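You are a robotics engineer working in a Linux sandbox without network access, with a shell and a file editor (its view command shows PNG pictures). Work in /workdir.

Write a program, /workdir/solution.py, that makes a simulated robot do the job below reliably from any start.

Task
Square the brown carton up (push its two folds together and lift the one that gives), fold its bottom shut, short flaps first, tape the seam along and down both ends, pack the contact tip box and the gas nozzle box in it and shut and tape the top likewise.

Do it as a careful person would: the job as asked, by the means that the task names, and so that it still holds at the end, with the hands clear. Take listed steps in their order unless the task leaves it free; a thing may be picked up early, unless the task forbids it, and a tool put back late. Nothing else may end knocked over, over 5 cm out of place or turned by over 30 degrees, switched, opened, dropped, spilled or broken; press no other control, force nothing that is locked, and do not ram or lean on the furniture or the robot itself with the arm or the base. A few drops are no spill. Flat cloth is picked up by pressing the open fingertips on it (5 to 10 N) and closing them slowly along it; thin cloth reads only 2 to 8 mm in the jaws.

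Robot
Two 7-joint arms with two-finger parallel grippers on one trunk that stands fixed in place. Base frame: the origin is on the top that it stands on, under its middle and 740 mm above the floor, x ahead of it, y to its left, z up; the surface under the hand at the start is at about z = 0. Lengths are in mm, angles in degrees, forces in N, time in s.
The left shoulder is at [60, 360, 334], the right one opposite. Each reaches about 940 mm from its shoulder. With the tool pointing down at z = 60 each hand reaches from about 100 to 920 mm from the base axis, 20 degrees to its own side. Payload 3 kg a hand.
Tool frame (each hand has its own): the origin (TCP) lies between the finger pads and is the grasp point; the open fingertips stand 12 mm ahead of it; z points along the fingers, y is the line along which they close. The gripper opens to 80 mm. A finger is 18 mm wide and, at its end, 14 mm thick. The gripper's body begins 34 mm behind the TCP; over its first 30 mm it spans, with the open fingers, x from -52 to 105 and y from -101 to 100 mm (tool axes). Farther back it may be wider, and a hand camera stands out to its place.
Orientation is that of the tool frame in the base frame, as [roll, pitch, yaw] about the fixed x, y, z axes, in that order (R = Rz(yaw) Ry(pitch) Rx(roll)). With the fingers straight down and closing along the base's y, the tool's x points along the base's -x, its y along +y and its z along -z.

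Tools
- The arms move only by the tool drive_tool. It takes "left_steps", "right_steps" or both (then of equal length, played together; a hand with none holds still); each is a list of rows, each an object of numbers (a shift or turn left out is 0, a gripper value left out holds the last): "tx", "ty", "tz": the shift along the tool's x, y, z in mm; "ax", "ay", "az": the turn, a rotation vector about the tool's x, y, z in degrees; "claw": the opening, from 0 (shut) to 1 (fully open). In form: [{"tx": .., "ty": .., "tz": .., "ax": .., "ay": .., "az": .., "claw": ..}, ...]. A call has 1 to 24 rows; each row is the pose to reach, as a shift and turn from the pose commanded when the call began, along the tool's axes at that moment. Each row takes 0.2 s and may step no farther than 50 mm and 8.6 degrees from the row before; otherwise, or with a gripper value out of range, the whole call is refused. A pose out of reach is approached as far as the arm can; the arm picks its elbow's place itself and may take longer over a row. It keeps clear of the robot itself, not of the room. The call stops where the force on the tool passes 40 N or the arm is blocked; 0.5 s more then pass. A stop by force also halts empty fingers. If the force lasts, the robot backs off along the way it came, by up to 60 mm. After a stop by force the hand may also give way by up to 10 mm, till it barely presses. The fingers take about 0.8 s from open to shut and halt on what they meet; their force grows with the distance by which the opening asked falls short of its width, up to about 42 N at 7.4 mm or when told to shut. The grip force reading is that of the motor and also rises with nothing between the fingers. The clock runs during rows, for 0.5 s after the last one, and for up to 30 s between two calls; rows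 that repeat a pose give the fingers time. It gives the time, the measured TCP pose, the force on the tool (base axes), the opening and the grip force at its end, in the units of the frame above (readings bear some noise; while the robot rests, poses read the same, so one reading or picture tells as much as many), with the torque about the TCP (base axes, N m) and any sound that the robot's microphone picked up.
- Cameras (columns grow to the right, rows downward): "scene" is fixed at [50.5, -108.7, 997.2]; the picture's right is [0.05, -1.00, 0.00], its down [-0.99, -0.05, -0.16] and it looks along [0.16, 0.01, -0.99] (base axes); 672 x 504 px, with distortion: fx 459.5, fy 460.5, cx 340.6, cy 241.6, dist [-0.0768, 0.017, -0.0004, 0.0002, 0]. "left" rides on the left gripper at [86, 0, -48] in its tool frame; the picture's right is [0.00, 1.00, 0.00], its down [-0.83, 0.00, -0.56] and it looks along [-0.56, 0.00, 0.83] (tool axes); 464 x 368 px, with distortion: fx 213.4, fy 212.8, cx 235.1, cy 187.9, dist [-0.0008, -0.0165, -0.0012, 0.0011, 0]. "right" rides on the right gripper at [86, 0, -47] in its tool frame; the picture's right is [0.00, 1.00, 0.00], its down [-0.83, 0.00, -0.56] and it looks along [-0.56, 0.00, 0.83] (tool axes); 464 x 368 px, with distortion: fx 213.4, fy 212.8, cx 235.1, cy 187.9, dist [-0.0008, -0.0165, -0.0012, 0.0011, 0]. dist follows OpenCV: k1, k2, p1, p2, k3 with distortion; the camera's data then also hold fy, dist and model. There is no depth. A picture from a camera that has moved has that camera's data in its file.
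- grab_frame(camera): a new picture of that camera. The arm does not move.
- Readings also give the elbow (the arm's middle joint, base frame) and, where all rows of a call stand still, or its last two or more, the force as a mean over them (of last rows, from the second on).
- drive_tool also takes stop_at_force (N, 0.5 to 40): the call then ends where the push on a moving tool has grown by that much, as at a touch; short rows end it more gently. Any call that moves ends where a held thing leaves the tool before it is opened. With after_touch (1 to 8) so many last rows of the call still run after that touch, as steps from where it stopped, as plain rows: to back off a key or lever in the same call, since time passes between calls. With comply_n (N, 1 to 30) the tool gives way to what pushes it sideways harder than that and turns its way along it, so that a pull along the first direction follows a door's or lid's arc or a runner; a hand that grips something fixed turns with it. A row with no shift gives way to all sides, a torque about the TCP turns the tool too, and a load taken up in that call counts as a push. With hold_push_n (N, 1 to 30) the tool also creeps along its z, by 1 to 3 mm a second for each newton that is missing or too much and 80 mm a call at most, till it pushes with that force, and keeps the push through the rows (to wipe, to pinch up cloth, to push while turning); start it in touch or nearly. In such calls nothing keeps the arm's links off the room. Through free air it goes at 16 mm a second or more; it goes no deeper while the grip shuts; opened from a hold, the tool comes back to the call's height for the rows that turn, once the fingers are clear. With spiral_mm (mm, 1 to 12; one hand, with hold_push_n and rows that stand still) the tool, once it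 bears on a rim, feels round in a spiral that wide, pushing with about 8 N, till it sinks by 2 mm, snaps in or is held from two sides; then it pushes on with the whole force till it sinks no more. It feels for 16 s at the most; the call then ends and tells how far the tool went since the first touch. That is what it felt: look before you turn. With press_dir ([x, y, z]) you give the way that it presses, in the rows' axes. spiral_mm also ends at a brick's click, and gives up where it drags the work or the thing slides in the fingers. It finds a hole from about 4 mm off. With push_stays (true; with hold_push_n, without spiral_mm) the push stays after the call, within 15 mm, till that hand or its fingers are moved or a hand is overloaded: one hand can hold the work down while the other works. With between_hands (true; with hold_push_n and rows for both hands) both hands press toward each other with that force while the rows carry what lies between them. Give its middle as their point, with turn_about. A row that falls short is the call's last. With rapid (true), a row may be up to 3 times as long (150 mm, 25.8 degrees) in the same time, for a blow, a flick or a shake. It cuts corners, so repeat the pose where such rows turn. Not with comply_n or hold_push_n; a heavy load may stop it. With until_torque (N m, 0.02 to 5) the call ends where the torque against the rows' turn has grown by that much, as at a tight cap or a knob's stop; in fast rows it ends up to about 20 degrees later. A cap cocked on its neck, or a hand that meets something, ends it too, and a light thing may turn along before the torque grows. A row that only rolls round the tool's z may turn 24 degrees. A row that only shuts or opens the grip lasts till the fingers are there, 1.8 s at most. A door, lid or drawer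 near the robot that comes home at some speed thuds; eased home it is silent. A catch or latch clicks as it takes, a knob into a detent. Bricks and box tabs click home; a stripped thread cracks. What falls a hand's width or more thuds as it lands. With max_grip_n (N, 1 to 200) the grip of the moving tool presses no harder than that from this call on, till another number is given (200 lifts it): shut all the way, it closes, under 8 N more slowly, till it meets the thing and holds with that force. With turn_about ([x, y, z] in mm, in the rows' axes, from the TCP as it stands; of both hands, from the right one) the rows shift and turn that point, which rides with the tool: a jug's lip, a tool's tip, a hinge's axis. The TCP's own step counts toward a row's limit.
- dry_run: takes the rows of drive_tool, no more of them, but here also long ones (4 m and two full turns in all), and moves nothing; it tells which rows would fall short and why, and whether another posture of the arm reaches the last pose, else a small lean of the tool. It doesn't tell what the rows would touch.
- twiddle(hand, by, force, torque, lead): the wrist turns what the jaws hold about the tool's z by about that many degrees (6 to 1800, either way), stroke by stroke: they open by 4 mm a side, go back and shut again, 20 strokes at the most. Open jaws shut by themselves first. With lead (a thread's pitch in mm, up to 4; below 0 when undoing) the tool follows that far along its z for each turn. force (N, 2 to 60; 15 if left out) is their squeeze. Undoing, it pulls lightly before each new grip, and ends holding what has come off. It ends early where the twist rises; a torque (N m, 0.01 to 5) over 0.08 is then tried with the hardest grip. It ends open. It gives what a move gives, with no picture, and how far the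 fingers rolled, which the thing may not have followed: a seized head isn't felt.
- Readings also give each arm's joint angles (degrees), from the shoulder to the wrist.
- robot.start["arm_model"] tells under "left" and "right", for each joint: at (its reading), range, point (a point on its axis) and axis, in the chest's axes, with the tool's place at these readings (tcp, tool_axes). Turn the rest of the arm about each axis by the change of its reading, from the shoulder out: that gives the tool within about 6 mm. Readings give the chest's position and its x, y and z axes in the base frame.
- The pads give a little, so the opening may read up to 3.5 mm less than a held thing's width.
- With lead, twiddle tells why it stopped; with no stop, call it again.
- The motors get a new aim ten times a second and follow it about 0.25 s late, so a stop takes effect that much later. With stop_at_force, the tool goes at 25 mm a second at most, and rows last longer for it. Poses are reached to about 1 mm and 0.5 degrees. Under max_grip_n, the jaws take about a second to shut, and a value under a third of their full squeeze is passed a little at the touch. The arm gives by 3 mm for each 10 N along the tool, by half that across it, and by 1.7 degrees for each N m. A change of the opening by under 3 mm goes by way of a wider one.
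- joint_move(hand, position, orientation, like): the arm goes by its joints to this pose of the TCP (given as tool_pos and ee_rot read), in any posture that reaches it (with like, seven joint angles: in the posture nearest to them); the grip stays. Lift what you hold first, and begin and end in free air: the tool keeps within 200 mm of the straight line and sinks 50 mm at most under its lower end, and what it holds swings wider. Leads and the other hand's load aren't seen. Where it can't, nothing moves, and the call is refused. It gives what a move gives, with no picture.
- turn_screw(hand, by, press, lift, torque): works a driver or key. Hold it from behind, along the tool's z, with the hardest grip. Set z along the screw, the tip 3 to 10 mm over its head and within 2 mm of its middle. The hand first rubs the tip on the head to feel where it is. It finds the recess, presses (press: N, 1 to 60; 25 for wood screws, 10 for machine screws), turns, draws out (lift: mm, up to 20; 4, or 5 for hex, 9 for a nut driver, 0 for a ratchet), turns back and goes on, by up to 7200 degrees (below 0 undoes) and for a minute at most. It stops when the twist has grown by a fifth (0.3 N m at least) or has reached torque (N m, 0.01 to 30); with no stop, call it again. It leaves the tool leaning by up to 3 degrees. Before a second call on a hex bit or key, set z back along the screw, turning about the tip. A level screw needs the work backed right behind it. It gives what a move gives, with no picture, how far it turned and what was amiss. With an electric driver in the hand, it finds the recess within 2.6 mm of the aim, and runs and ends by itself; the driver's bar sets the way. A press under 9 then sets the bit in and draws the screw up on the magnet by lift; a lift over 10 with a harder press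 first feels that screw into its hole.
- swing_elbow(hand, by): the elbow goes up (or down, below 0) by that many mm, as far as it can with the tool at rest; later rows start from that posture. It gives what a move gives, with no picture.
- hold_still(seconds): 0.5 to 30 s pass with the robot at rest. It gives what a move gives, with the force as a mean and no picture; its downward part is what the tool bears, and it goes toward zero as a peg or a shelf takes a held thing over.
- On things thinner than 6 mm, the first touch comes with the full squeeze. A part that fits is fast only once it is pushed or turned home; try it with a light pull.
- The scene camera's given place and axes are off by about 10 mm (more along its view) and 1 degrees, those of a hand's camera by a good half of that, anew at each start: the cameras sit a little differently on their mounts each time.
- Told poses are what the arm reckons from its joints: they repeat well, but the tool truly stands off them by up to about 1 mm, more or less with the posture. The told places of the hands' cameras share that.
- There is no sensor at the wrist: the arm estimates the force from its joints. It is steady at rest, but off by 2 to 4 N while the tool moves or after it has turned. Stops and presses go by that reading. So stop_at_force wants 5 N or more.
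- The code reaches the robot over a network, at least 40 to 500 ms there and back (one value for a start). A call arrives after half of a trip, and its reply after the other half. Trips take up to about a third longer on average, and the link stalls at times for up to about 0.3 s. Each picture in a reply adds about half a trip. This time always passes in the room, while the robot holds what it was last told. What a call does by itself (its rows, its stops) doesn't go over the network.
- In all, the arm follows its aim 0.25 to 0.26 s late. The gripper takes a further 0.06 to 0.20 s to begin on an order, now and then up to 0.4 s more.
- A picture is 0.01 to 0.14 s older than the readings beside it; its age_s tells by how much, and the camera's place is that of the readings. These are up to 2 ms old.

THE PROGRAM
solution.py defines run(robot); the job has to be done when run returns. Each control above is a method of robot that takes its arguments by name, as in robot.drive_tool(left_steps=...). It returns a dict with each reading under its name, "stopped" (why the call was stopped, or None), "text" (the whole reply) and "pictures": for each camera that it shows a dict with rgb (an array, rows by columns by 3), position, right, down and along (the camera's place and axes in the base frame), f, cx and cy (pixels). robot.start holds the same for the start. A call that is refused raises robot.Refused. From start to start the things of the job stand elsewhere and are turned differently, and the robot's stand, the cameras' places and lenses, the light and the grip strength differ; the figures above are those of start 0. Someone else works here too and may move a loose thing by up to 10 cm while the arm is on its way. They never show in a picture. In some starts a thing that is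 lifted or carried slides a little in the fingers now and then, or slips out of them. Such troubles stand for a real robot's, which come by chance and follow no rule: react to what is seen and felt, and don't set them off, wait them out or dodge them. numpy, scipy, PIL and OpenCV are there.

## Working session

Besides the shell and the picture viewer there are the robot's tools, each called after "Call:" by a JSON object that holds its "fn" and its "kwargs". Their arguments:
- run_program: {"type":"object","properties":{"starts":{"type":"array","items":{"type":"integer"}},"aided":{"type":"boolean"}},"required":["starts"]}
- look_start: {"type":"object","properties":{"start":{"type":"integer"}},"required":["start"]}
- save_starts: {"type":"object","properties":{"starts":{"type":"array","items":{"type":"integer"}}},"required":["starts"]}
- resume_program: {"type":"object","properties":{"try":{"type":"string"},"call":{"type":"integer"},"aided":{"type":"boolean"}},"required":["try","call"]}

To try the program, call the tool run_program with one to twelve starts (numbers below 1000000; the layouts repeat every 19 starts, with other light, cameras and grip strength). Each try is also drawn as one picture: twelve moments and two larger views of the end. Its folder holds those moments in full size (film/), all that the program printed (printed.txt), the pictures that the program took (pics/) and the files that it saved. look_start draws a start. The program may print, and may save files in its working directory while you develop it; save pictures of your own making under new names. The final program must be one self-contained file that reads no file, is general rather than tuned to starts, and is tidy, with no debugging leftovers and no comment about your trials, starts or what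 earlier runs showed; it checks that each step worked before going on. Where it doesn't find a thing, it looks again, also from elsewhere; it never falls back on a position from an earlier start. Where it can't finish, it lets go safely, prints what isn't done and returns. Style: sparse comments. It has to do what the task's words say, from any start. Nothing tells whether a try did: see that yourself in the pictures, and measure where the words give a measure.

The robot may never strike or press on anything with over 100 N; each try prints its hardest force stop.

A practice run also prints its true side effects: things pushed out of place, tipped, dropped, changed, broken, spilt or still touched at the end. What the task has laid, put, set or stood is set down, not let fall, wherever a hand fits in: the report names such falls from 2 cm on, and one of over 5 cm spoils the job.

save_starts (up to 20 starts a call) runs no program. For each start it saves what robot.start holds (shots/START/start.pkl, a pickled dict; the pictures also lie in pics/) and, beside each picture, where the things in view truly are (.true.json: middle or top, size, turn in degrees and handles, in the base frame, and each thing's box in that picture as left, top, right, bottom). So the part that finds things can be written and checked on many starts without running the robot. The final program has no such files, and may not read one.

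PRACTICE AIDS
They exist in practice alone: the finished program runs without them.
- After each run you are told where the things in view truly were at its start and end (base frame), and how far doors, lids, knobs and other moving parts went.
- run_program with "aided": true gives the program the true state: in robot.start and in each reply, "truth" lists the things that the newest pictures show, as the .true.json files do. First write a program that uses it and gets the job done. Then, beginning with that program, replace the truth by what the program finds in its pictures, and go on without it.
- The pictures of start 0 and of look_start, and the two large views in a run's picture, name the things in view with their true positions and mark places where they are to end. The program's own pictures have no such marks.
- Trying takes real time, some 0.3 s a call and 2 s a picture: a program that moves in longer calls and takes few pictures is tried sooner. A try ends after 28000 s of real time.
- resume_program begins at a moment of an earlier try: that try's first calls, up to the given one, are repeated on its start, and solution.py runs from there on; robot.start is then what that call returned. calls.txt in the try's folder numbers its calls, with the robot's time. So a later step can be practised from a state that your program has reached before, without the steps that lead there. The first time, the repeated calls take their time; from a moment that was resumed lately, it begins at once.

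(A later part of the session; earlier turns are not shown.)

View /workdir/m.png

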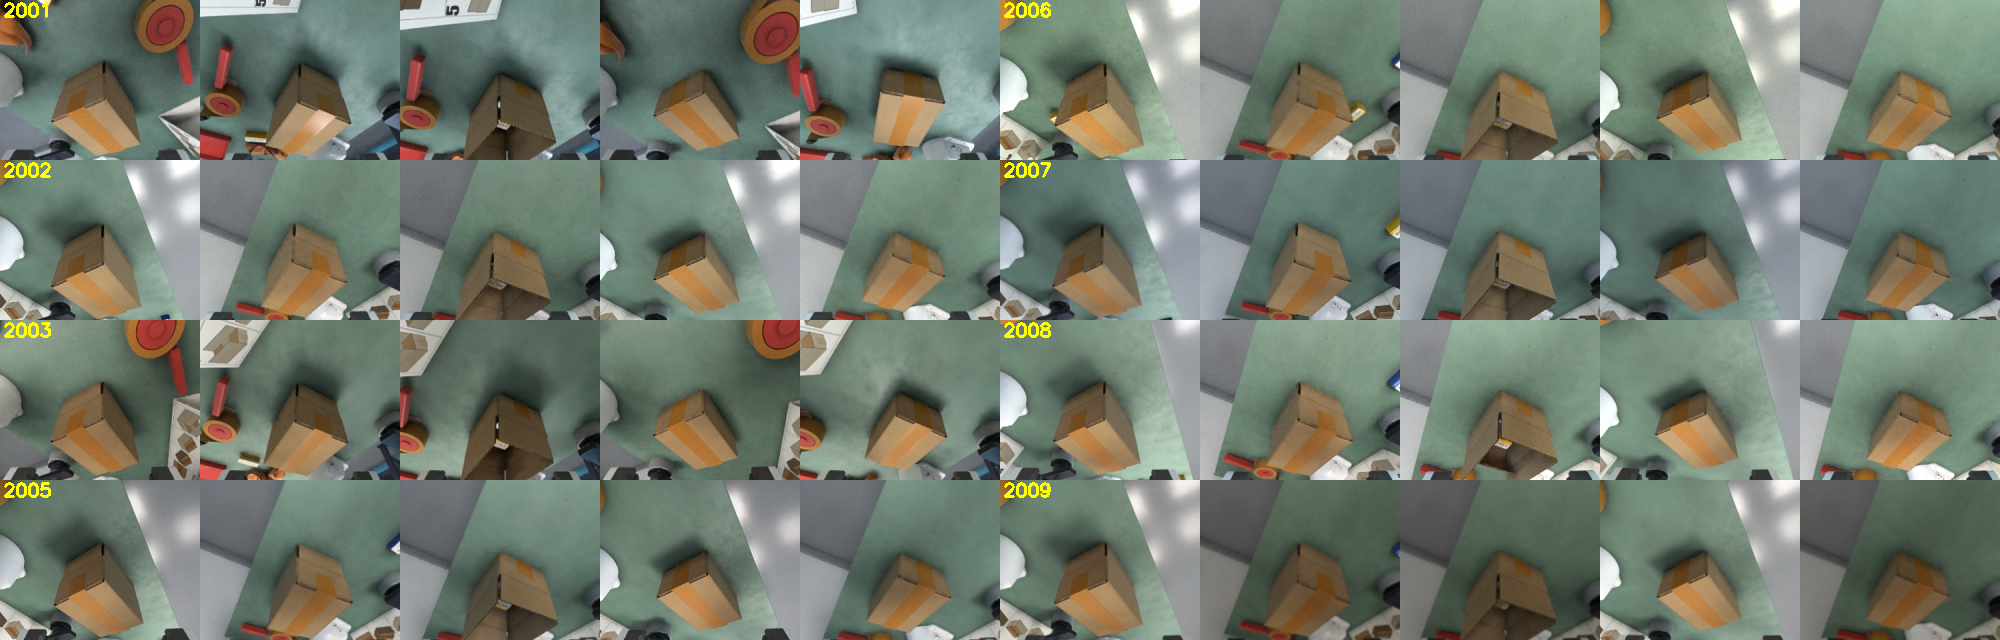

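Call:
{"fn": "run_program", "kwargs": {"starts": [2004,2010,2011,2012,2013,2014,2015,2016,2017,2018,2019,2020]}}

```text
start 2004: the program ran to its end; ended at 1219 s after 633 calls; force stops 0; side effects: none; picture: runs/056_start2004/film.png
truly, at the start (base frame, mm): brown carton middle [265.0, 150.0, 2.0], turned 90.0 degrees; contact tip box middle [382.0, -134.0, 14.0], turned -36.0 degrees; brown carton inside top [305.0, 150.0, 74.0], turned 90.0 degrees; gas nozzle box middle [102.0, -154.0, 18.0], turned -19.0 degrees; brown carton back bottom flap middle [346.0, 290.0, 11.0], turned to 0.0 degrees (shut 90.0, open 0.0); brown carton right bottom flap middle [343.0, 320.0, 4.0], turned to -0.0 degrees (shut 90.0, open 0.0); brown carton back wall middle [265.0, 290.0, 11.0], turned to 178.0 degrees (shut 90.0, open 0.0); brown carton front bottom flap middle [346.0, 150.0, 2.0], turned to 0.0 degrees (shut 90.0, open 0.0); brown carton left bottom flap middle [342.0, 120.0, 8.0], turned to 0.0 degrees (shut 90.0, open 0.0); red tape gun middle [246.0, 475.0, 29.0], turned 180.0 degrees; brown carton back top flap middle [184.0, 290.0, 11.0], turned to 0.0 degrees (shut 90.0, open 0.0); brown carton left wall middle [265.0, 120.0, 8.0], turned to 2.0 degrees (shut 90.0, open 0.0)
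truly, at the end (base frame, mm): brown carton middle [216.0, 130.0, 49.0], turned 91.0 degrees; brown carton back top flap middle [337.0, 133.0, 120.0], turned to 41.0 degrees (shut 90.0, open 0.0)
truly, parts that move: brown carton back bottom flap turns from 90 (shut) to 0 (open) degrees: 0 at the start, -0.2 to 90.3 on the way, 89.7 at the end; brown carton right bottom flap turns from 90 (shut) to 0 (open) degrees: -0 at the start, -0 to 106.3 on the way, 89.6 at the end; brown carton back wall turns from 90 (shut) to 0 (open) degrees: 178 at the start, 47.1 to 178 on the way, 90.2 at the end; brown carton front bottom flap turns from 90 (shut) to 0 (open) degrees: 0 at the start, -0.8 to 90.3 on the way, 89.1 at the end; brown carton left bottom flap turns from 90 (shut) to 0 (open) degrees: 0 at the start, 0 to 105.2 on the way, 89.6 at the end; brown carton back top flap turns from 90 (shut) to 0 (open) degrees: 0 at the start, 0 to 90 on the way, 41 at the end; brown carton left wall turns from 90 (shut) to 0 (open) degrees: 2 at the start, 2 to 132.9 on the way, 89.8 at the end; brown carton front top flap turns from 90 (shut) to 0 (open) degrees: 0 at the start, -0.7 to 89.3 on the way, 42.7 at the end
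Stopped: the arms cannot follow the planned move. Not done: tape the top, put the tape gun back.

start 2010: the program ran to its end; ended at 935 s after 589 calls; force stops 0; side effects: none; picture: runs/056_start2010/film.png
truly, at the start (base frame, mm): contact tip box middle [378.0, -6.0, 14.0], turned -32.0 degrees; brown carton inside top [274.0, 189.0, 74.0], turned 117.0 degrees; gas nozzle box middle [153.0, -47.0, 18.0], turned 148.0 degrees; red tape gun middle [235.0, 488.0, 29.0], turned 178.0 degrees; brown carton back bottom flap middle [248.0, 333.0, 11.0], turned to 0.0 degrees (shut 90.0, open 0.0)
truly, at the end (base frame, mm): brown carton middle [214.0, 131.0, 47.0], turned 91.0 degrees; brown carton right top flap middle [285.0, 198.0, 89.0], turned to 89.9 degrees (shut 90.0, open 0.0)
truly, parts that move: brown carton back bottom flap turns from 90 (shut) to 0 (open) degrees: 0 at the start, -0.6 to 90.3 on the way, 90 at the end; brown carton left bottom flap turns from 90 (shut) to 0 (open) degrees: 0 at the start, 0 to 105 on the way, 89.7 at the end; brown carton front bottom flap turns from 90 (shut) to 0 (open) degrees: 0 at the start, -1.1 to 90.3 on the way, 90 at the end; brown carton left wall turns from 90 (shut) to 0 (open) degrees: 2 at the start, 2 to 133.4 on the way, 89.8 at the end; brown carton back wall turns from 90 (shut) to 0 (open) degrees: 178 at the start, 46.6 to 178 on the way, 90.2 at the end; brown carton left top flap turns from 90 (shut) to 0 (open) degrees: 0 at the start, 0 to 103.6 on the way, 89.9 at the end; brown carton front top flap turns from 90 (shut) to 0 (open) degrees: 0 at the start, -0.6 to 90.3 on the way, 90.3 at the end; brown carton back top flap turns from 90 (shut)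 to 0 (open) degrees: 0 at the start, 0 to 90.3 on the way, 90.2 at the end
The carton is squared, packed, and taped at the bottom and the top.

start 2011: the program ran to its end; ended at 1213 s after 598 calls; force stops 0; side effects: none; picture: runs/056_start2011/film.png
truly, at the start (base frame, mm): contact tip box middle [147.0, 63.0, 14.0], turned -116.0 degrees; gas nozzle box middle [271.0, 117.0, 18.0], turned -178.0 degrees; leaflet middle [555.0, -249.0, 128.0], turned -86.0 degrees; brown carton back top flap middle [256.0, -298.0, 11.0], turned to 0.0 degrees (shut 90.0, open 0.0); red tape gun middle [125.0, -587.0, 29.0], turned -10.0 degrees
truly, at the end (base frame, mm): brown carton middle [358.0, 136.0, 47.0], turned -89.0 degrees; leaflet middle [555.0, -249.0, 128.0], turned -86.0 degrees; drive roller box middle [695.0, 300.0, 16.0], turned -90.0 degrees; brown carton left top flap middle [285.0, 201.0, 89.0], turned to 89.9 degrees (shut 90.0, open 0.0)
truly, parts that move: brown carton back top flap turns from 90 (shut) to 0 (open) degrees: 0 at the start, -0.4 to 90.3 on the way, 90.2 at the end; brown carton front top flap turns from 90 (shut) to 0 (open) degrees: 0 at the start, 0 to 90.3 on the way, 90.2 at the end; brown carton left top flap turns from 90 (shut) to 0 (open) degrees: 0 at the start, 0 to 106.2 on the way, 89.9 at the end; brown carton back wall turns from 90 (shut) to 0 (open) degrees: 178 at the start, 46.4 to 178 on the way, 90.2 at the end; brown carton back bottom flap turns from 90 (shut) to 0 (open) degrees: 0 at the start, -1.6 to 90.3 on the way, 90 at the end; brown carton front bottom flap turns from 90 (shut) to 0 (open) degrees: 0 at the start, -1.2 to 90.3 on the way, 90 at the end;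 brown carton right bottom flap turns from 90 (shut) to 0 (open) degrees: -0 at the start, -0 to 105.1 on the way, 89.6 at the end; brown carton right wall turns from 90 (shut) to 0 (open) degrees: 2 at the start, 2 to 133.6 on the way, 89.8 at the end
The carton is squared, packed, and taped at the bottom and the top.

start 2012: the program ran to its end; ended at 914 s after 516 calls; force stops 0; side effects: none; picture: runs/056_start2012/film.png
truly, at the start (base frame, mm): brown carton middle [353.0, 46.0, 2.0], turned 163.0 degrees; contact tip box middle [297.0, -134.0, 14.0], turned -72.0 degrees; brown carton inside top [365.0, 84.0, 74.0], turned 163.0 degrees; gas nozzle box middle [420.0, -169.0, 18.0], turned 137.0 degrees; brown carton left top flap middle [358.0, -37.0, 8.0], turned to 0.0 degrees (shut 90.0, open 0.0); brown carton left bottom flap middle [405.0, 111.0, 8.0], turned to 0.0 degrees (shut 90.0, open 0.0); brown carton front top flap middle [329.0, -32.0, 2.0], turned to 0.0 degrees (shut 90.0, open 0.0); brown carton front bottom flap middle [377.0, 124.0, 2.0], turned to 0.0 degrees (shut 90.0, open 0.0); brown carton left wall middle [382.0, 37.0, 8.0], turned to 2.0 degrees (shut 90.0, open 0.0)
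truly, at the end (base frame, mm): brown carton middle [213.0, 132.0, 47.0], turned 91.0 degrees; brown carton right top flap middle [284.0, 199.0, 89.0], turned to 89.9 degrees (shut 90.0, open 0.0); red tape gun middle [310.0, 404.0, 29.0], turned 161.0 degrees
truly, parts that move: brown carton left top flap turns from 90 (shut) to 0 (open) degrees: 0 at the start, 0 to 104.3 on the way, 89.9 at the end; brown carton left bottom flap turns from 90 (shut) to 0 (open) degrees: 0 at the start, 0 to 106 on the way, 89.7 at the end; brown carton front top flap turns from 90 (shut) to 0 (open) degrees: 0 at the start, 0 to 90.3 on the way, 90.3 at the end; brown carton front bottom flap turns from 90 (shut) to 0 (open) degrees: 0 at the start, -1.8 to 90.3 on the way, 90.1 at the end; brown carton left wall turns from 90 (shut) to 0 (open) degrees: 2 at the start, 2 to 132.9 on the way, 89.8 at the end; brown carton back bottom flap turns from 90 (shut) to 0 (open) degrees: 0 at the start, -1 to 90.3 on the way, 90.1 at the end; brown carton back wall turns from 90 (shut) to 0 (open) degrees: 178 at the start, 47.1 to 178 on the way, 90.2 at the end; brown carton back top flap turns from 90 (shut) to 0 (open) degrees: 0 at the start, 0 to 90.3 on the way, 90.2 at the end
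The carton is squared, packed, and taped at the bottom and the top.

start 2013: the program ran to its end; ended at 937 s after 505 calls; force stops 0; side effects: none; picture: runs/056_start2013/film.png
truly, at the start (base frame, mm): brown carton middle [242.0, 131.0, 2.0], turned 94.0 degrees; contact tip box middle [171.0, -107.0, 14.0], turned 162.0 degrees; brown carton inside top [282.0, 134.0, 74.0], turned 94.0 degrees; gas nozzle box middle [314.0, -93.0, 18.0], turned 44.0 degrees; brown carton left bottom flap middle [322.0, 107.0, 8.0], turned to 0.0 degrees (shut 90.0, open 0.0); red tape gun middle [317.0, 462.0, 29.0], turned 166.0 degrees; brown carton back bottom flap middle [313.0, 277.0, 11.0], turned to 0.0 degrees (shut 90.0, open 0.0); brown carton front bottom flap middle [323.0, 137.0, 2.0], turned to 0.0 degrees (shut 90.0, open 0.0); brown carton right bottom flap middle [307.0, 307.0, 4.0], turned to -0.0 degrees (shut 90.0, open 0.0); brown carton left wall middle [244.0, 101.0, 8.0], turned to 2.0 degrees (shut 90.0, open 0.0)
truly, at the end (base frame, mm): brown carton middle [214.0, 130.0, 47.0], turned 91.0 degrees; brown carton right top flap middle [285.0, 198.0, 89.0], turned to 89.9 degrees (shut 90.0, open 0.0); red tape gun middle [318.0, 461.0, 29.0], turned 166.0 degrees
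truly, parts that move: brown carton left bottom flap turns from 90 (shut) to 0 (open) degrees: 0 at the start, 0 to 106 on the way, 89.6 at the end; brown carton back bottom flap turns from 90 (shut) to 0 (open) degrees: 0 at the start, -0.7 to 90.3 on the way, 90 at the end; brown carton front bottom flap turns from 90 (shut) to 0 (open) degrees: 0 at the start, -1.4 to 90.3 on the way, 89.6 at the end; brown carton right bottom flap turns from 90 (shut) to 0 (open) degrees: -0 at the start, -0 to 108.2 on the way, 89.8 at the end; brown carton left wall turns from 90 (shut) to 0 (open) degrees: 2 at the start, 2 to 133.4 on the way, 89.6 at the end; brown carton back wall turns from 90 (shut) to 0 (open) degrees: 178 at the start, 46.6 to 178 on the way, 90.4 at the end; brown carton back top flap turns from 90 (shut) to 0 (open) degrees: 0 at the start, 0 to 90.3 on the way, 90.1 at the end; brown carton front top flap turns from 90 (shut) to 0 (open) degrees: 0 at the start, -0.1 to 90.3 on the way, 90.3 at the end
The carton is squared, packed, and taped at the bottom and the top.

start 2014: the program ran to its end; ended at 967 s after 521 calls; force stops 0; side effects: none; picture: runs/056_start2014/film.png
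truly, at the start (base frame, mm): contact tip box middle [228.0, 131.0, 14.0], turned -118.0 degrees; brown carton inside top [127.0, -211.0, 74.0], turned -65.0 degrees; gas nozzle box middle [312.0, 36.0, 18.0], turned 96.0 degrees; leaflet middle [545.0, -143.0, 128.0], turned -84.0 degrees; red tape gun middle [150.0, -508.0, 29.0], turned -9.0 degrees; brown carton right wall middle [235.0, -348.0, 4.0], turned to 2.0 degrees (shut 90.0, open 0.0); brown carton right top flap middle [305.0, -315.0, 4.0], turned to -0.0 degrees (shut 90.0, open 0.0); brown carton back wall middle [222.0, -321.0, 11.0], turned to 178.0 degrees (shut 90.0, open 0.0); brown carton back top flap middle [296.0, -286.0, 11.0], turned to 0.0 degrees (shut 90.0, open 0.0); brown carton back bottom flap middle [149.0, -356.0, 11.0], turned to 0.0 degrees (shut 90.0, open 0.0)
truly, at the end (base frame, mm): brown carton middle [215.0, 132.0, 117.0], turned -89.0 degrees; contact tip box middle [458.0, -597.0, 14.0], turned -88.0 degrees; brown carton inside top [287.0, 133.0, 156.0], turned -89.0 degrees; gas nozzle box middle [444.0, -480.0, 18.0], turned 0.0 degrees; brown carton left bottom flap middle [286.0, 199.0, 158.0], turned to 89.9 degrees (shut 90.0, open 0.0); brown carton left wall middle [285.0, 235.0, 117.0], turned to 89.7 degrees (shut 90.0, open 0.0); leaflet middle [545.0, -143.0, 128.0], turned -84.0 degrees; brown carton back bottom flap middle [323.0, 133.0, 162.0], turned to 90.2 degrees (shut 90.0, open 0.0); drive roller box middle [695.0, 400.0, 16.0], turned -90.0 degrees; brown carton back wall middle [359.0, 134.0, 117.0], turned to 90.3 degrees (shut 90.0, open 0.0)
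truly, parts that move: brown carton right wall turns from 90 (shut) to 0 (open) degrees: 2 at the start, 2 to 133.5 on the way, 89.7 at the end; brown carton right top flap turns from 90 (shut) to 0 (open) degrees: -0 at the start, -0.1 to -0 on the way, -0.1 at the end; brown carton back wall turns from 90 (shut) to 0 (open) degrees: 178 at the start, 46.5 to 178 on the way, 90.3 at the end; brown carton back top flap turns from 90 (shut) to 0 (open) degrees: 0 at the start, -0.1 to 1.9 on the way, 1 at the end; brown carton back bottom flap turns from 90 (shut) to 0 (open) degrees: 0 at the start, -1.7 to 90.3 on the way, 90.2 at the end; brown carton front top flap turns from 90 (shut) to 0 (open) degrees: 0 at the start, 0 to 3.3 on the way, 0.6 at the end; brown carton left top flap turns from 90 (shut) to 0 (open) degrees: 0 at the start, 0 to 0 on the way, 0 at the end; brown carton front bottom flap turns from 90 (shut) to 0 (open) degrees: 0 at the start, -1.3 to 90.3 on the way, 90.3 at the end
Stopped: cannot see the red tape gun. Not done: tape the bottom, stand it upright, pack the boxes, fold the top, tape the top, put the tape gun back.

start 2015: the program ran to its end; ended at 825 s after 504 calls; force stops 0; side effects: none; picture: runs/056_start2015/film.png
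truly, at the start (base frame, mm): brown carton middle [248.0, 112.0, 2.0], turned 87.0 degrees; contact tip box middle [249.0, -139.0, 14.0], turned 136.0 degrees; brown carton inside top [287.0, 110.0, 74.0], turned 87.0 degrees; gas nozzle box middle [96.0, -111.0, 18.0], turned 31.0 degrees; brown carton right bottom flap middle [334.0, 277.0, 4.0], turned to -0.0 degrees (shut 90.0, open 0.0); brown carton back bottom flap middle [336.0, 247.0, 11.0], turned to 0.0 degrees (shut 90.0, open 0.0); brown carton back wall middle [255.0, 251.0, 11.0], turned to 178.0 degrees (shut 90.0, open 0.0); brown carton front bottom flap middle [329.0, 107.0, 2.0], turned to 0.0 degrees (shut 90.0, open 0.0)
truly, at the end (base frame, mm): brown carton middle [203.0, 129.0, 47.0], turned 91.0 degrees
truly, parts that move: brown carton right bottom flap turns from 90 (shut) to 0 (open) degrees: -0 at the start, -0 to 107.3 on the way, 89.7 at the end; brown carton back bottom flap turns from 90 (shut) to 0 (open) degrees: 0 at the start, -0.6 to 90.3 on the way, 90 at the end; brown carton back wall turns from 90 (shut) to 0 (open) degrees: 178 at the start, 47.1 to 178 on the way, 90.1 at the end; brown carton front bottom flap turns from 90 (shut) to 0 (open) degrees: 0 at the start, -1.4 to 90.3 on the way, 90.1 at the end; brown carton left bottom flap turns from 90 (shut) to 0 (open) degrees: 0 at the start, 0 to 104.4 on the way, 89.7 at the end; brown carton left wall turns from 90 (shut) to 0 (open) degrees: 2 at the start, 2 to 132.9 on the way, 89.9 at the end; brown carton back top flap turns from 90 (shut) to 0 (open) degrees: 0 at the start, 0 to 90.3 on the way, 90.1 at the end; brown carton front top flap turns from 90 (shut) to 0 (open) degrees: 0 at the start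, -0.8 to 90.3 on the way, 90.3 at the end
The carton is squared, packed, and taped at the bottom and the top.

start 2016: the program ran to its end; ended at 1637 s after 1076 calls; force stops 37, the hardest at 51 N; side effects: none; picture: runs/056_start2016/film.png
truly, at the start (base frame, mm): contact tip box middle [312.0, 47.0, 14.0], turned 60.0 degrees; brown carton inside top [130.0, -124.0, 74.0], turned -92.0 degrees; gas nozzle box middle [349.0, -90.0, 18.0], turned -96.0 degrees; leaflet middle [572.0, -322.0, 128.0], turned -98.0 degrees; red tape gun middle [134.0, -580.0, 29.0], turned -11.0 degrees; drive roller box middle [695.0, 300.0, 16.0], turned -90.0 degrees; brown carton back top flap middle [246.0, -268.0, 11.0], turned to 0.0 degrees (shut 90.0, open 0.0)
truly, at the end (base frame, mm): brown carton middle [433.0, -290.0, 47.0], turned -96.0 degrees; contact tip box middle [355.0, -358.0, 21.0], turned 176.0 degrees; brown carton inside top [361.0, -282.0, 8.0], turned -96.0 degrees; gas nozzle box middle [358.0, -295.0, 21.0], turned 174.0 degrees; brown carton front top flap middle [432.0, -290.0, 129.0], turned to 0.8 degrees (shut 90.0, open 0.0); brown carton right top flap middle [351.0, -383.0, 125.0], turned to 1.4 degrees (shut 90.0, open 0.0); leaflet middle [572.0, -322.0, 128.0], turned -98.0 degrees; brown carton back top flap middle [293.0, -276.0, 129.0], turned to 5.1 degrees (shut 90.0, open 0.0); brown carton left top flap middle [371.0, -182.0, 125.0], turned to 1.2 degrees (shut 90.0, open 0.0); brown carton right wall middle [351.0, -384.0, 47.0], turned to 89.6 degrees (shut 90.0, open 0.0); drive roller box middle [703.0, 332.0, 16.0], turned -112.0 degrees; brown carton front bottom flap middle [397.0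, -286.0, 2.0], turned to 90.0 degrees (shut 90.0, open 0.0); brown carton right bottom flap middle [354.0, -349.0, 5.0], turned to 89.7 degrees (shut 90.0, open 0.0); brown carton left wall middle [372.0, -181.0, 47.0], turned to 89.6 degrees (shut 90.0, open 0.0); brown carton back wall middle [290.0, -276.0, 47.0], turned to 90.4 degrees (shut 90.0, open 0.0)
truly, parts that move: brown carton back top flap turns from 90 (shut) to 0 (open) degrees: 0 at the start, -0.4 to 5.6 on the way, 5.1 at the end; brown carton front top flap turns from 90 (shut) to 0 (open) degrees: 0 at the start, -0.3 to 3.7 on the way, 0.8 at the end; brown carton left top flap turns from 90 (shut) to 0 (open) degrees: 0 at the start, -2.5 to 2.6 on the way, 1.2 at the end; brown carton back wall turns from 90 (shut) to 0 (open) degrees: 178 at the start, 46.4 to 178 on the way, 90.4 at the end; brown carton left wall turns from 90 (shut) to 0 (open) degrees: 2 at the start, 2 to 133.6 on the way, 89.6 at the end; brown carton back bottom flap turns from 90 (shut) to 0 (open) degrees: 0 at the start, -1.5 to 90.3 on the way, 90 at the end; brown carton front bottom flap turns from 90 (shut) to 0 (open) degrees: 0 at the start, -1.2 to 90.3 on the way, 90 at the end; brown carton left bottom flap turns from 90 (shut) to 0 (open) degrees: 0 at the start, 0 to 105.9 on the way, 89.7 at the end
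Stopped: could not fold the flaps. Not done: fold the top, tape the top, put the tape gun back.

start 2017: the program ran to its end; ended at 1116 s after 516 calls; force stops 0; side effects: none; picture: runs/056_start2017/film.png
truly, at the start (base frame, mm): brown carton middle [200.0, 170.0, 2.0], turned 64.0 degrees; contact tip box middle [307.0, -217.0, 14.0], turned 133.0 degrees; brown carton inside top [236.0, 153.0, 74.0], turned 64.0 degrees; gas nozzle box middle [134.0, -209.0, 18.0], turned -84.0 degrees; brown carton right bottom flap middle [344.0, 290.0, 4.0], turned to -0.0 degrees (shut 90.0, open 0.0); brown carton back bottom flap middle [334.0, 261.0, 11.0], turned to 0.0 degrees (shut 90.0, open 0.0); brown carton back wall middle [261.0, 296.0, 11.0], turned to 178.0 degrees (shut 90.0, open 0.0); brown carton front bottom flap middle [273.0, 135.0, 2.0], turned to 0.0 degrees (shut 90.0, open 0.0)
truly, at the end (base frame, mm): brown carton middle [212.0, 131.0, 47.0], turned 91.0 degrees; brown carton right top flap middle [283.0, 199.0, 89.0], turned to 89.9 degrees (shut 90.0, open 0.0)
truly, parts that move: brown carton right bottom flap turns from 90 (shut) to 0 (open) degrees: -0 at the start, -0 to 107 on the way, 89.7 at the end; brown carton back bottom flap turns from 90 (shut) to 0 (open) degrees: 0 at the start, -0.6 to 90.3 on the way, 89.9 at the end; brown carton back wall turns from 90 (shut) to 0 (open) degrees: 178 at the start, 46.4 to 178 on the way, 90.2 at the end; brown carton front bottom flap turns from 90 (shut) to 0 (open) degrees: 0 at the start, -1.4 to 90.3 on the way, 89.4 at the end; brown carton left bottom flap turns from 90 (shut) to 0 (open) degrees: 0 at the start, 0 to 105.5 on the way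, 89.6 at the end; brown carton left wall turns from 90 (shut) to 0 (open) degrees: 2 at the start, 2 to 133.6 on the way, 89.8 at the end; brown carton back top flap turns from 90 (shut) to 0 (open) degrees: 0 at the start, 0 to 90.3 on the way, 90.1 at the end; brown carton front top flap turns from 90 (shut) to 0 (open) degrees: 0 at the start, -0.3 to 90.3 on the way, 90.2 at the end
The carton is squared, packed, and taped at the bottom and the top.

start 2018: the program ran to its end; ended at 958 s after 576 calls; force stops 0; side effects: none; picture: runs/056_start2018/film.png
truly, at the start (base frame, mm): brown carton middle [121.0, 173.0, 2.0], turned 62.0 degrees; contact tip box middle [37.0, -188.0, 14.0], turned -147.0 degrees; brown carton inside top [156.0, 154.0, 74.0], turned 62.0 degrees; gas nozzle box middle [270.0, -17.0, 18.0], turned -16.0 degrees; brown carton right bottom flap middle [269.0, 286.0, 4.0], turned to -0.0 degrees (shut 90.0, open 0.0); brown carton right wall middle [201.0, 323.0, 4.0], turned to 2.0 degrees (shut 90.0, open 0.0); brown carton back bottom flap middle [258.0, 258.0, 11.0], turned to 0.0 degrees (shut 90.0, open 0.0); brown carton back wall middle [187.0, 296.0, 11.0], turned to 178.0 degrees (shut 90.0, open 0.0); red tape gun middle [110.0, 537.0, 29.0], turned 165.0 degrees; brown carton back top flap middle [115.0, 335.0, 11.0], turned to 0.0 degrees (shut 90.0, open 0.0)
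truly, at the end (base frame, mm): brown carton middle [207.0, 124.0, 47.0], turned 90.0 degrees
truly, parts that move: brown carton right bottom flap turns from 90 (shut) to 0 (open) degrees: -0 at the start, -0 to 107 on the way, 89.8 at the end; brown carton right wall turns from 90 (shut) to 0 (open) degrees: 2 at the start, 2 to 133.4 on the way, 89.9 at the end; brown carton back bottom flap turns from 90 (shut) to 0 (open) degrees: 0 at the start, -0.6 to 90.3 on the way, 90.1 at the end; brown carton back wall turns from 90 (shut) to 0 (open) degrees: 178 at the start, 46.6 to 178 on the way, 90.1 at the end; brown carton back top flap turns from 90 (shut) to 0 (open) degrees: 0 at the start, 0 to 90.3 on the way, 90.2 at the end; brown carton front bottom flap turns from 90 (shut) to 0 (open) degrees: 0 at the start, -1.4 to 90.3 on the way, 90.1 at the end; brown carton left bottom flap turns from 90 (shut) to 0 (open) degrees: 0 at the start, 0 to 104.8 on the way, 89.8 at the end; brown carton left wall turns from 90 (shut) to 0 (open) degrees: 2 at the start, 2 to 133.4 on the way, 89.9 at the end
The carton is squared, packed, and taped at the bottom and the top.

start 2019: the program ran to its end; ended at 1048 s after 630 calls; force stops 0; side effects: none; picture: runs/056_start2019/film.png
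truly, at the start (base frame, mm): brown carton middle [318.0, 220.0, 2.0], turned 111.0 degrees; contact tip box middle [371.0, -207.0, 14.0], turned 156.0 degrees; brown carton inside top [355.0, 235.0, 74.0], turned 111.0 degrees; gas nozzle box middle [309.0, 28.0, 18.0], turned -4.0 degrees; brown carton back bottom flap middle [342.0, 380.0, 11.0], turned to 0.0 degrees (shut 90.0, open 0.0); brown carton left bottom flap middle [401.0, 221.0, 8.0], turned to 0.0 degrees (shut 90.0, open 0.0); red tape gun middle [285.0, 554.0, 29.0], turned 176.0 degrees; brown carton back wall middle [267.0, 351.0, 11.0], turned to 178.0 degrees (shut 90.0, open 0.0); brown carton left wall middle [329.0, 192.0, 8.0], turned to 2.0 degrees (shut 90.0, open 0.0); brown carton front bottom flap middle [394.0, 250.0, 2.0], turned to 0.0 degrees (shut 90.0, open 0.0); brown carton left top flap middle [257.0, 164.0, 8.0], turned to 0.0 degrees (shut 90.0, open 0.0); brown carton back top flap middle [191.0, 321.0, 11.0], turned to 0.0 degrees (shut 90.0, open 0.0); brown carton front top flap middle [242.0, 191.0, 2.0], turned to 0.0 degrees (shut 90.0, open 0.0)
truly, at the end (base frame, mm): brown carton middle [215.0, 129.0, 47.0], turned 91.0 degrees; brown carton right top flap middle [286.0, 197.0, 89.0], turned to 89.9 degrees (shut 90.0, open 0.0)
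truly, parts that move: brown carton back bottom flap turns from 90 (shut) to 0 (open) degrees: 0 at the start, -1.1 to 90.3 on the way, 90 at the end; brown carton left bottom flap turns from 90 (shut) to 0 (open) degrees: 0 at the start, 0 to 105.4 on the way, 89.7 at the end; brown carton back wall turns from 90 (shut) to 0 (open) degrees: 178 at the start, 46.3 to 178 on the way, 90.2 at the end; brown carton left wall turns from 90 (shut) to 0 (open) degrees: 2 at the start, 2 to 133.7 on the way, 89.8 at the end; brown carton front bottom flap turns from 90 (shut) to 0 (open) degrees: 0 at the start, -1.8 to 90.3 on the way, 90 at the end; brown carton left top flap turns from 90 (shut) to 0 (open) degrees: 0 at the start, 0 to 104.5 on the way, 89.9 at the end; brown carton back top flap turns from 90 (shut) to 0 (open) degrees: 0 at the start, 0 to 90.3 on the way, 90.2 at the end; brown carton front top flap turns from 90 (shut) to 0 (open) degrees: 0 at the start, -0.5 to 90.3 on the way, 90.3 at the end
The carton is squared, packed, and taped at the bottom and the top.

start 2020: the program ran to its end; ended at 1018 s after 562 calls; force stops 0; side effects: none; picture: runs/056_start2020/film.png
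truly, at the start (base frame, mm): contact tip box middle [120.0, 59.0, 14.0], turned 112.0 degrees; gas nozzle box middle [283.0, -13.0, 18.0], turned -110.0 degrees; leaflet middle [556.0, -264.0, 128.0], turned -79.0 degrees; red tape gun middle [144.0, -545.0, 29.0], turned 13.0 degrees; brown carton back top flap middle [219.0, -373.0, 11.0], turned to 0.0 degrees (shut 90.0, open 0.0)
truly, at the end (base frame, mm): brown carton middle [354.0, 126.0, 48.0], turned -90.0 degrees; leaflet middle [556.0, -264.0, 128.0], turned -79.0 degrees; drive roller box middle [695.0, 300.0, 16.0], turned -90.0 degrees
truly, parts that move: brown carton back top flap turns from 90 (shut) to 0 (open) degrees: 0 at the start, -0.4 to 90.3 on the way, 90.2 at the end; brown carton left top flap turns from 90 (shut) to 0 (open) degrees: 0 at the start, -0.5 to 106.2 on the way, 89.9 at the end; brown carton front top flap turns from 90 (shut) to 0 (open) degrees: 0 at the start, -0.2 to 90.3 on the way, 90.2 at the end; brown carton left wall turns from 90 (shut) to 0 (open) degrees: 2 at the start, 2 to 133 on the way, 89.8 at the end; brown carton back wall turns from 90 (shut) to 0 (open) degrees: 178 at the start, 47 to 178 on the way, 90.2 at the end; brown carton left bottom flap turns from 90 (shut) to 0 (open) degrees: 0 at the start, 0 to 106.5 on the way, 89.7 at the end; brown carton front bottom flap turns from 90 (shut) to 0 (open) degrees: 0 at the start, -0.7 to 90.3 on the way, 89.8 at the end; brown carton right bottom flap turns from 90 (shut) to 0 (open) degrees: -0 at the start, -0 to 105.6 on the way, 89.6 at the end
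The carton is squared, packed, and taped at the bottom and the top.
```

```bash
cd /workdir; cmp solution.py final_E.py && echo same; for f in $(ls runs/04[4-9]*/log.txt); do echo $f $(grep '=====' $f | sed -n '1p;$p' | awk '{print $(NF-1), $NF}'); done | tail -22; python3 - <<'E'
from PIL import Image
M=Image.new('RGB',(1920,1500))
for i,s in enumerate((2004,2014,2016)):
    m=Image.open(f'/workdir/runs/056_start{s}/film.png').resize((960,750));M.paste(m,(i%2*960,i//2*750))
M.save('/workdir/m2.png')
E
```

```text
same
runs/046_start40/log.txt 0 19:50:07 872 20:09:55
runs/046_start45/log.txt 0 19:50:23 759 20:06:54
runs/046_start46/log.txt 0 19:50:09 685 20:06:21
runs/046_start51/log.txt 0 19:50:09 973 20:12:05
runs/047_start38/log.txt 0 20:42:56 536 20:53:51
runs/047_start44/log.txt 0 20:42:57 1080 21:07:22
runs/047_start45/log.txt 0 20:42:43 1134 21:11:01
runs/047_start46/log.txt 0 20:42:42 1154 21:09:55
runs/047_start55/log.txt 0 20:42:43 1111 21:10:22
runs/047_start58/log.txt 0 20:42:44 1282 21:14:28
runs/048_start38/log.txt 0 21:54:23 def go():print('=====',name,'%.0f'%s.now['time'],time.strftime('%X'),flush=True);step()
runs/048_start45/log.txt 0 21:54:24 def go():print('=====',name,'%.0f'%s.now['time'],time.strftime('%X'),flush=True);step()
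runs/048_start46/log.txt 0 21:54:24 def go():print('=====',name,'%.0f'%s.now['time'],time.strftime('%X'),flush=True);step()
runs/048_start50/log.txt 0 21:54:46 def go():print('=====',name,'%.0f'%s.now['time'],time.strftime('%X'),flush=True);step()
runs/048_start55/log.txt 0 21:54:44 def go():print('=====',name,'%.0f'%s.now['time'],time.strftime('%X'),flush=True);step()
runs/048_start58/log.txt 0 21:54:26 def go():print('=====',name,'%.0f'%s.now['time'],time.strftime('%X'),flush=True);step()
runs/049_start38/log.txt 0 21:56:58 1053 22:23:05
runs/049_start45/log.txt 0 21:56:57 883 22:20:43
runs/049_start46/log.txt 0 21:57:17 993 22:22:31
runs/049_start50/log.txt 0 21:56:59 904 22:20:39
runs/049_start55/log.txt 0 21:56:58 858 22:19:47
runs/049_start58/log.txt 0 21:57:20 948 22:21:18
```

View /workdir/m2.png

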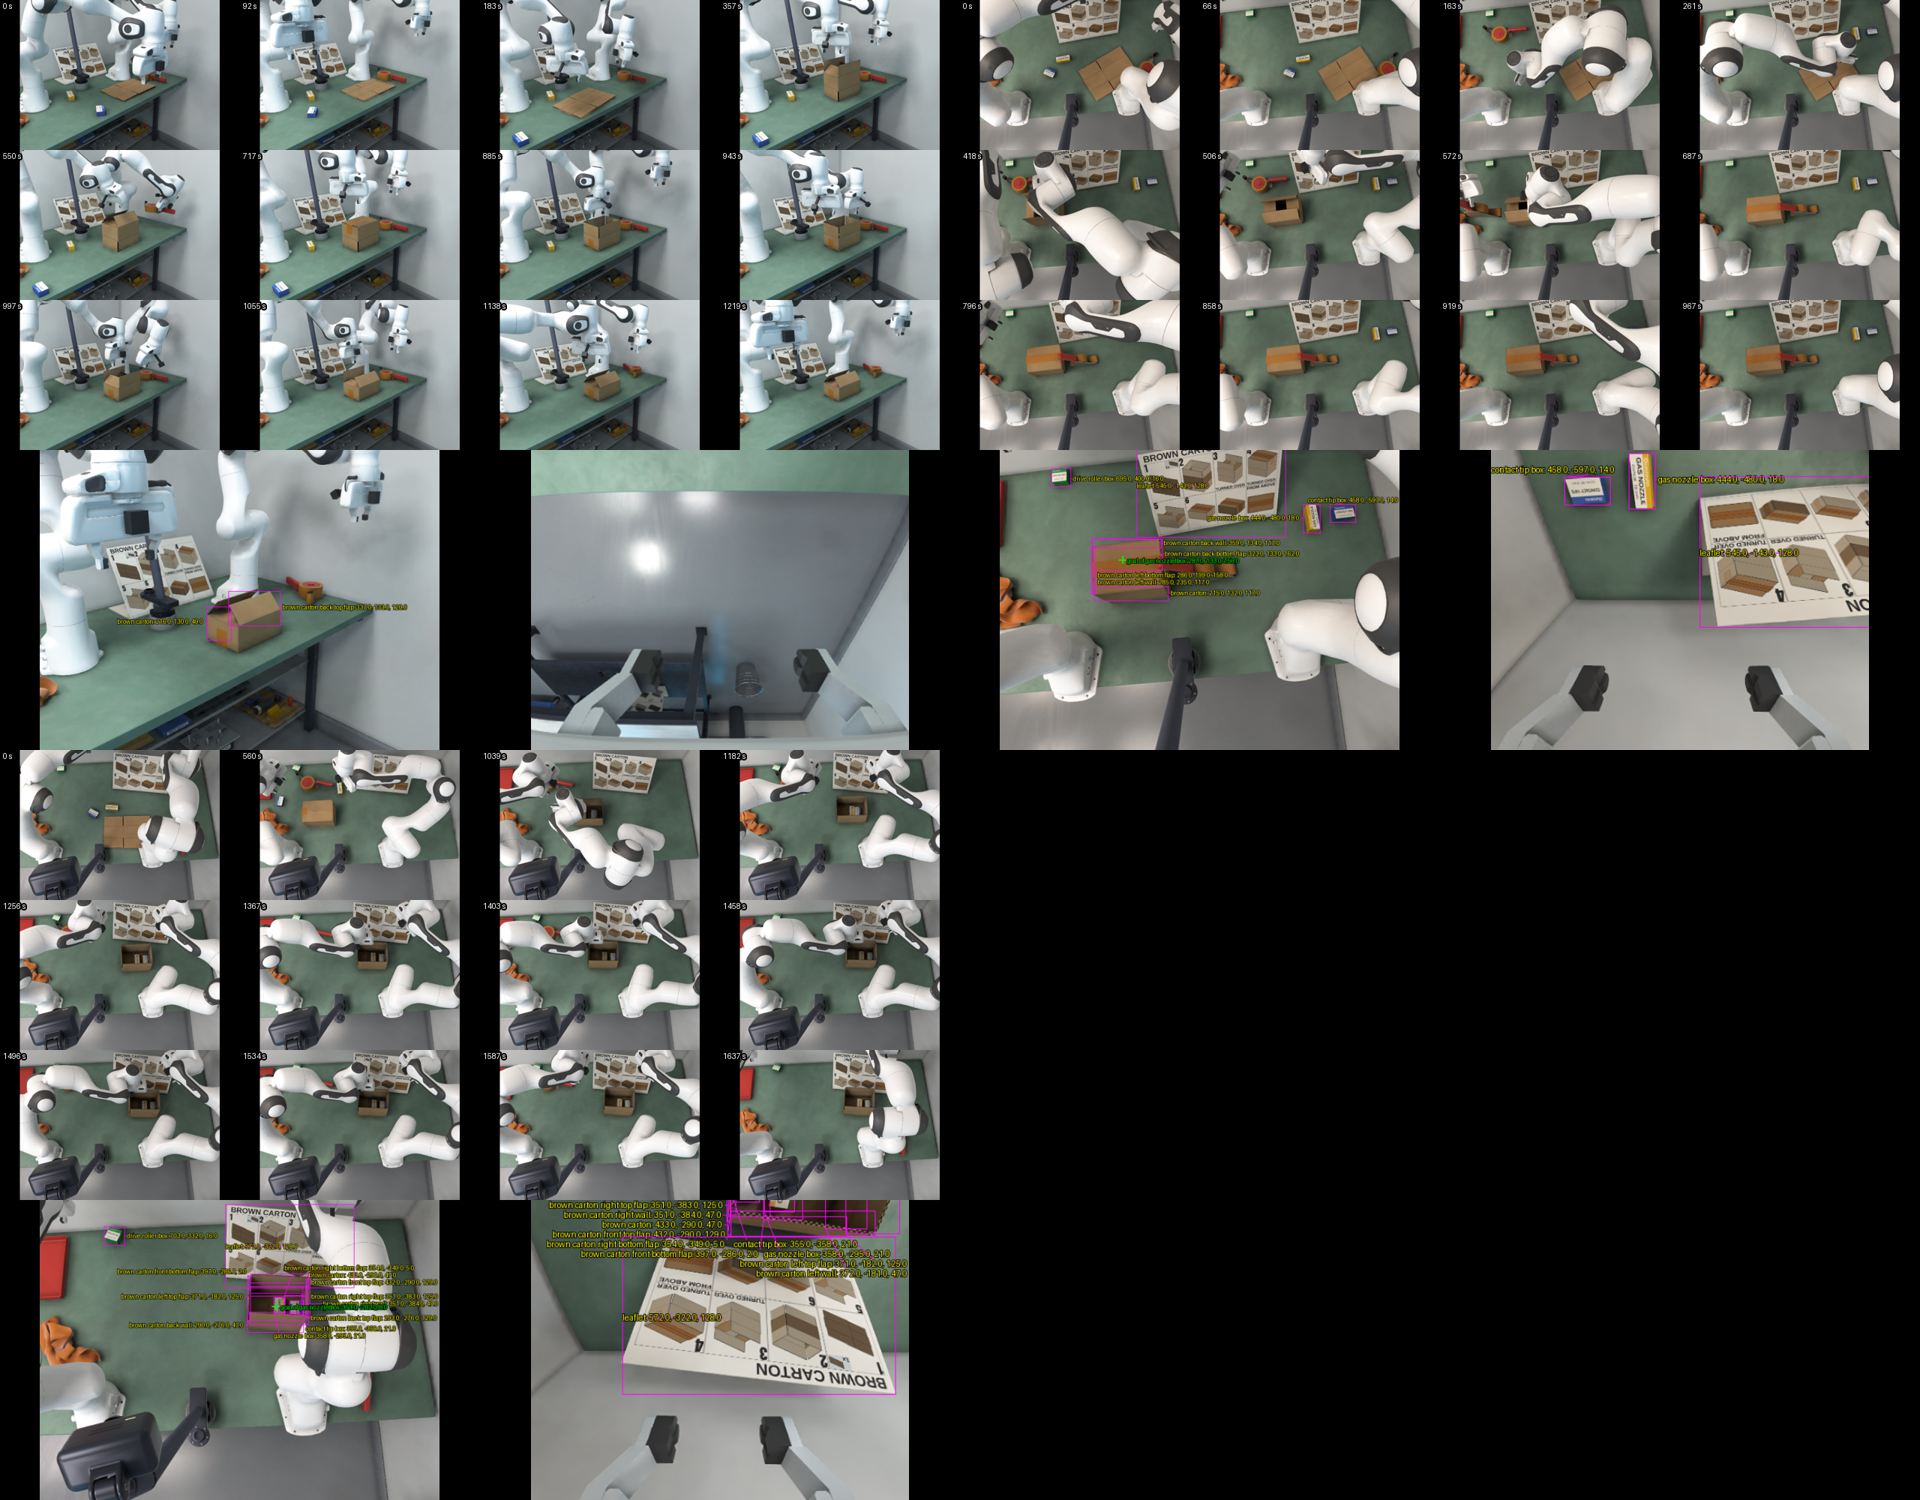

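```bash
cd /workdir; python3 - <<'E'
import glob,os,json,numpy as np
from PIL import Image,ImageDraw
def grid(run,names,out,n=6):
    M=Image.new('RGB',(n*330,(len(names)+n-1)//n*250))
    for i,f in enumerate(names):
        m=Image.open(f).resize((330,250));ImageDraw.Draw(m).text((3,3),os.path.basename(f),fill='yellow');M.paste(m,(i%n*330,i//n*250))
    M.save(out)
key=lambda f:int(os.path.basename(f).split('_')[0])
P=sorted(glob.glob('runs/056_start2016/pics/*.png'),key=key)
print(len(P),' '.join(os.path.basename(f)[:-4].replace('_scene','s').replace('_left','l').replace('_right','r') for f in P[60:190]))
L=open('runs/056_start2016/calls.txt').read().split('\n')
print(' '.join(f"{l.split()[0]}:{float(l.split()[1]):.0f}{l.split()[3][0]}" for l in L[370:560] if l))
grid('',[f for f in P if key(f)>440][:36],'m2.png')
Q=sorted(glob.glob('runs/056_start2004/pics/*.png'),key=key)
grid('',Q[-60:][::2],'m3.png')
E
```

```text
298 322l 326l 336s 337l 338r 354s 355l 356r 363l 364l 365r 369l 375l 382l 383s 403l 406l 418l 422l 434s 435l 436r 442s 456s 457l 458r 463l 464l 465r 468l 475s 480l 481s 485l 486l 487r 490l 498s 503l 504s 509s 510l 511r 514r 515s 523s 524l 525r 529l 530s 539s 540l 541r 547r 548s 557s 558l 559r 565l 566s 575s 576l 577r 580l 581s 590s 591l 592r 597l 598s 607s 608l 609r 612l 613s 623s 624l 625r 629l 630s 639s 640l 641r 644l 645s 654s 655l 656r 659l 660s 671s 672l 673r 679l 680s 692s 693l 694r 697r 698s 707s 708l 709r 718s 719l 720r 723r 724s 732s 733l 734r 737r 738s 747s 748l 749r 752r 753s 762s 763l 764r 767r 768s 777s 778l 779r 782r 783s 792s 793l
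371:653d 372:656d 373:658d 374:660d 375:666d 376:667d 377:668g 378:669j 379:674j 380:675j 381:675g 382:677d 383:678d 384:680d 385:682d 386:683d 387:685j 388:687j 389:689j 390:690d 391:694j 392:695j 393:695g 394:695g 395:696g 396:699d 397:702j 398:704j 399:707j 400:708j 401:708g 402:710d 403:711d 404:717d 405:722d 406:724d 407:725d 408:726d 409:727d 410:729j 411:732j 412:734d 413:736j 414:739j 415:739g 416:740g 417:740g 418:743j 419:746j 420:747d 421:750j 422:750g 423:750g 424:750g 425:752d 426:753j 427:753g 428:754d 429:756d 430:758d 431:760d 432:761d 433:766j 434:766g 435:768d 436:770d 437:772d 438:773d 439:773g 440:774g 441:779j 442:780d 443:782j 444:782g 445:783g 446:783g 447:784d 448:785j 449:786g 450:787d 451:789d 452:791d 453:792d 454:794d 455:796j 456:798j 457:799g 458:801d 459:803d 460:804d 461:806d 462:807g 463:807g 464:808d 465:812j 466:813d 467:816j 468:816g 469:817g 470:817g 471:819d 472:823j 473:823g 474:823g 475:825d 476:826d 477:828d 478:831d 479:832d 480:834j 481:835d 482:835g 483:836g 484:836g 485:839d 486:843j 487:847j 488:847g 489:848g 490:849d 491:851d 492:854d 493:856d 494:858d 495:861j 496:862d 497:865j 498:865g 499:865g 500:866g 501:868d 502:870j 503:872j 504:874j 505:876j 506:876g 507:877g 508:878d 509:880d 510:882d 511:884d 512:886d 513:888j 514:889d 515:890j 516:890g 517:890g 518:890g 519:892d 520:895j 521:898j 522:900j 523:902j 524:903g 525:903g 526:904d 527:906d 528:908d 529:911d 530:912d 531:916j 532:917d 533:920j 534:920g 535:920g 536:920g 537:922d 538:926j 539:926g 540:926g 541:928d 542:929d 543:932d 544:934d 545:936d 546:939j 547:940d 548:941j 549:942g 550:942g 551:942g 552:944d 553:947j 554:949j 555:950j 556:951g 557:951g 558:952d 559:954d 560:957d
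```

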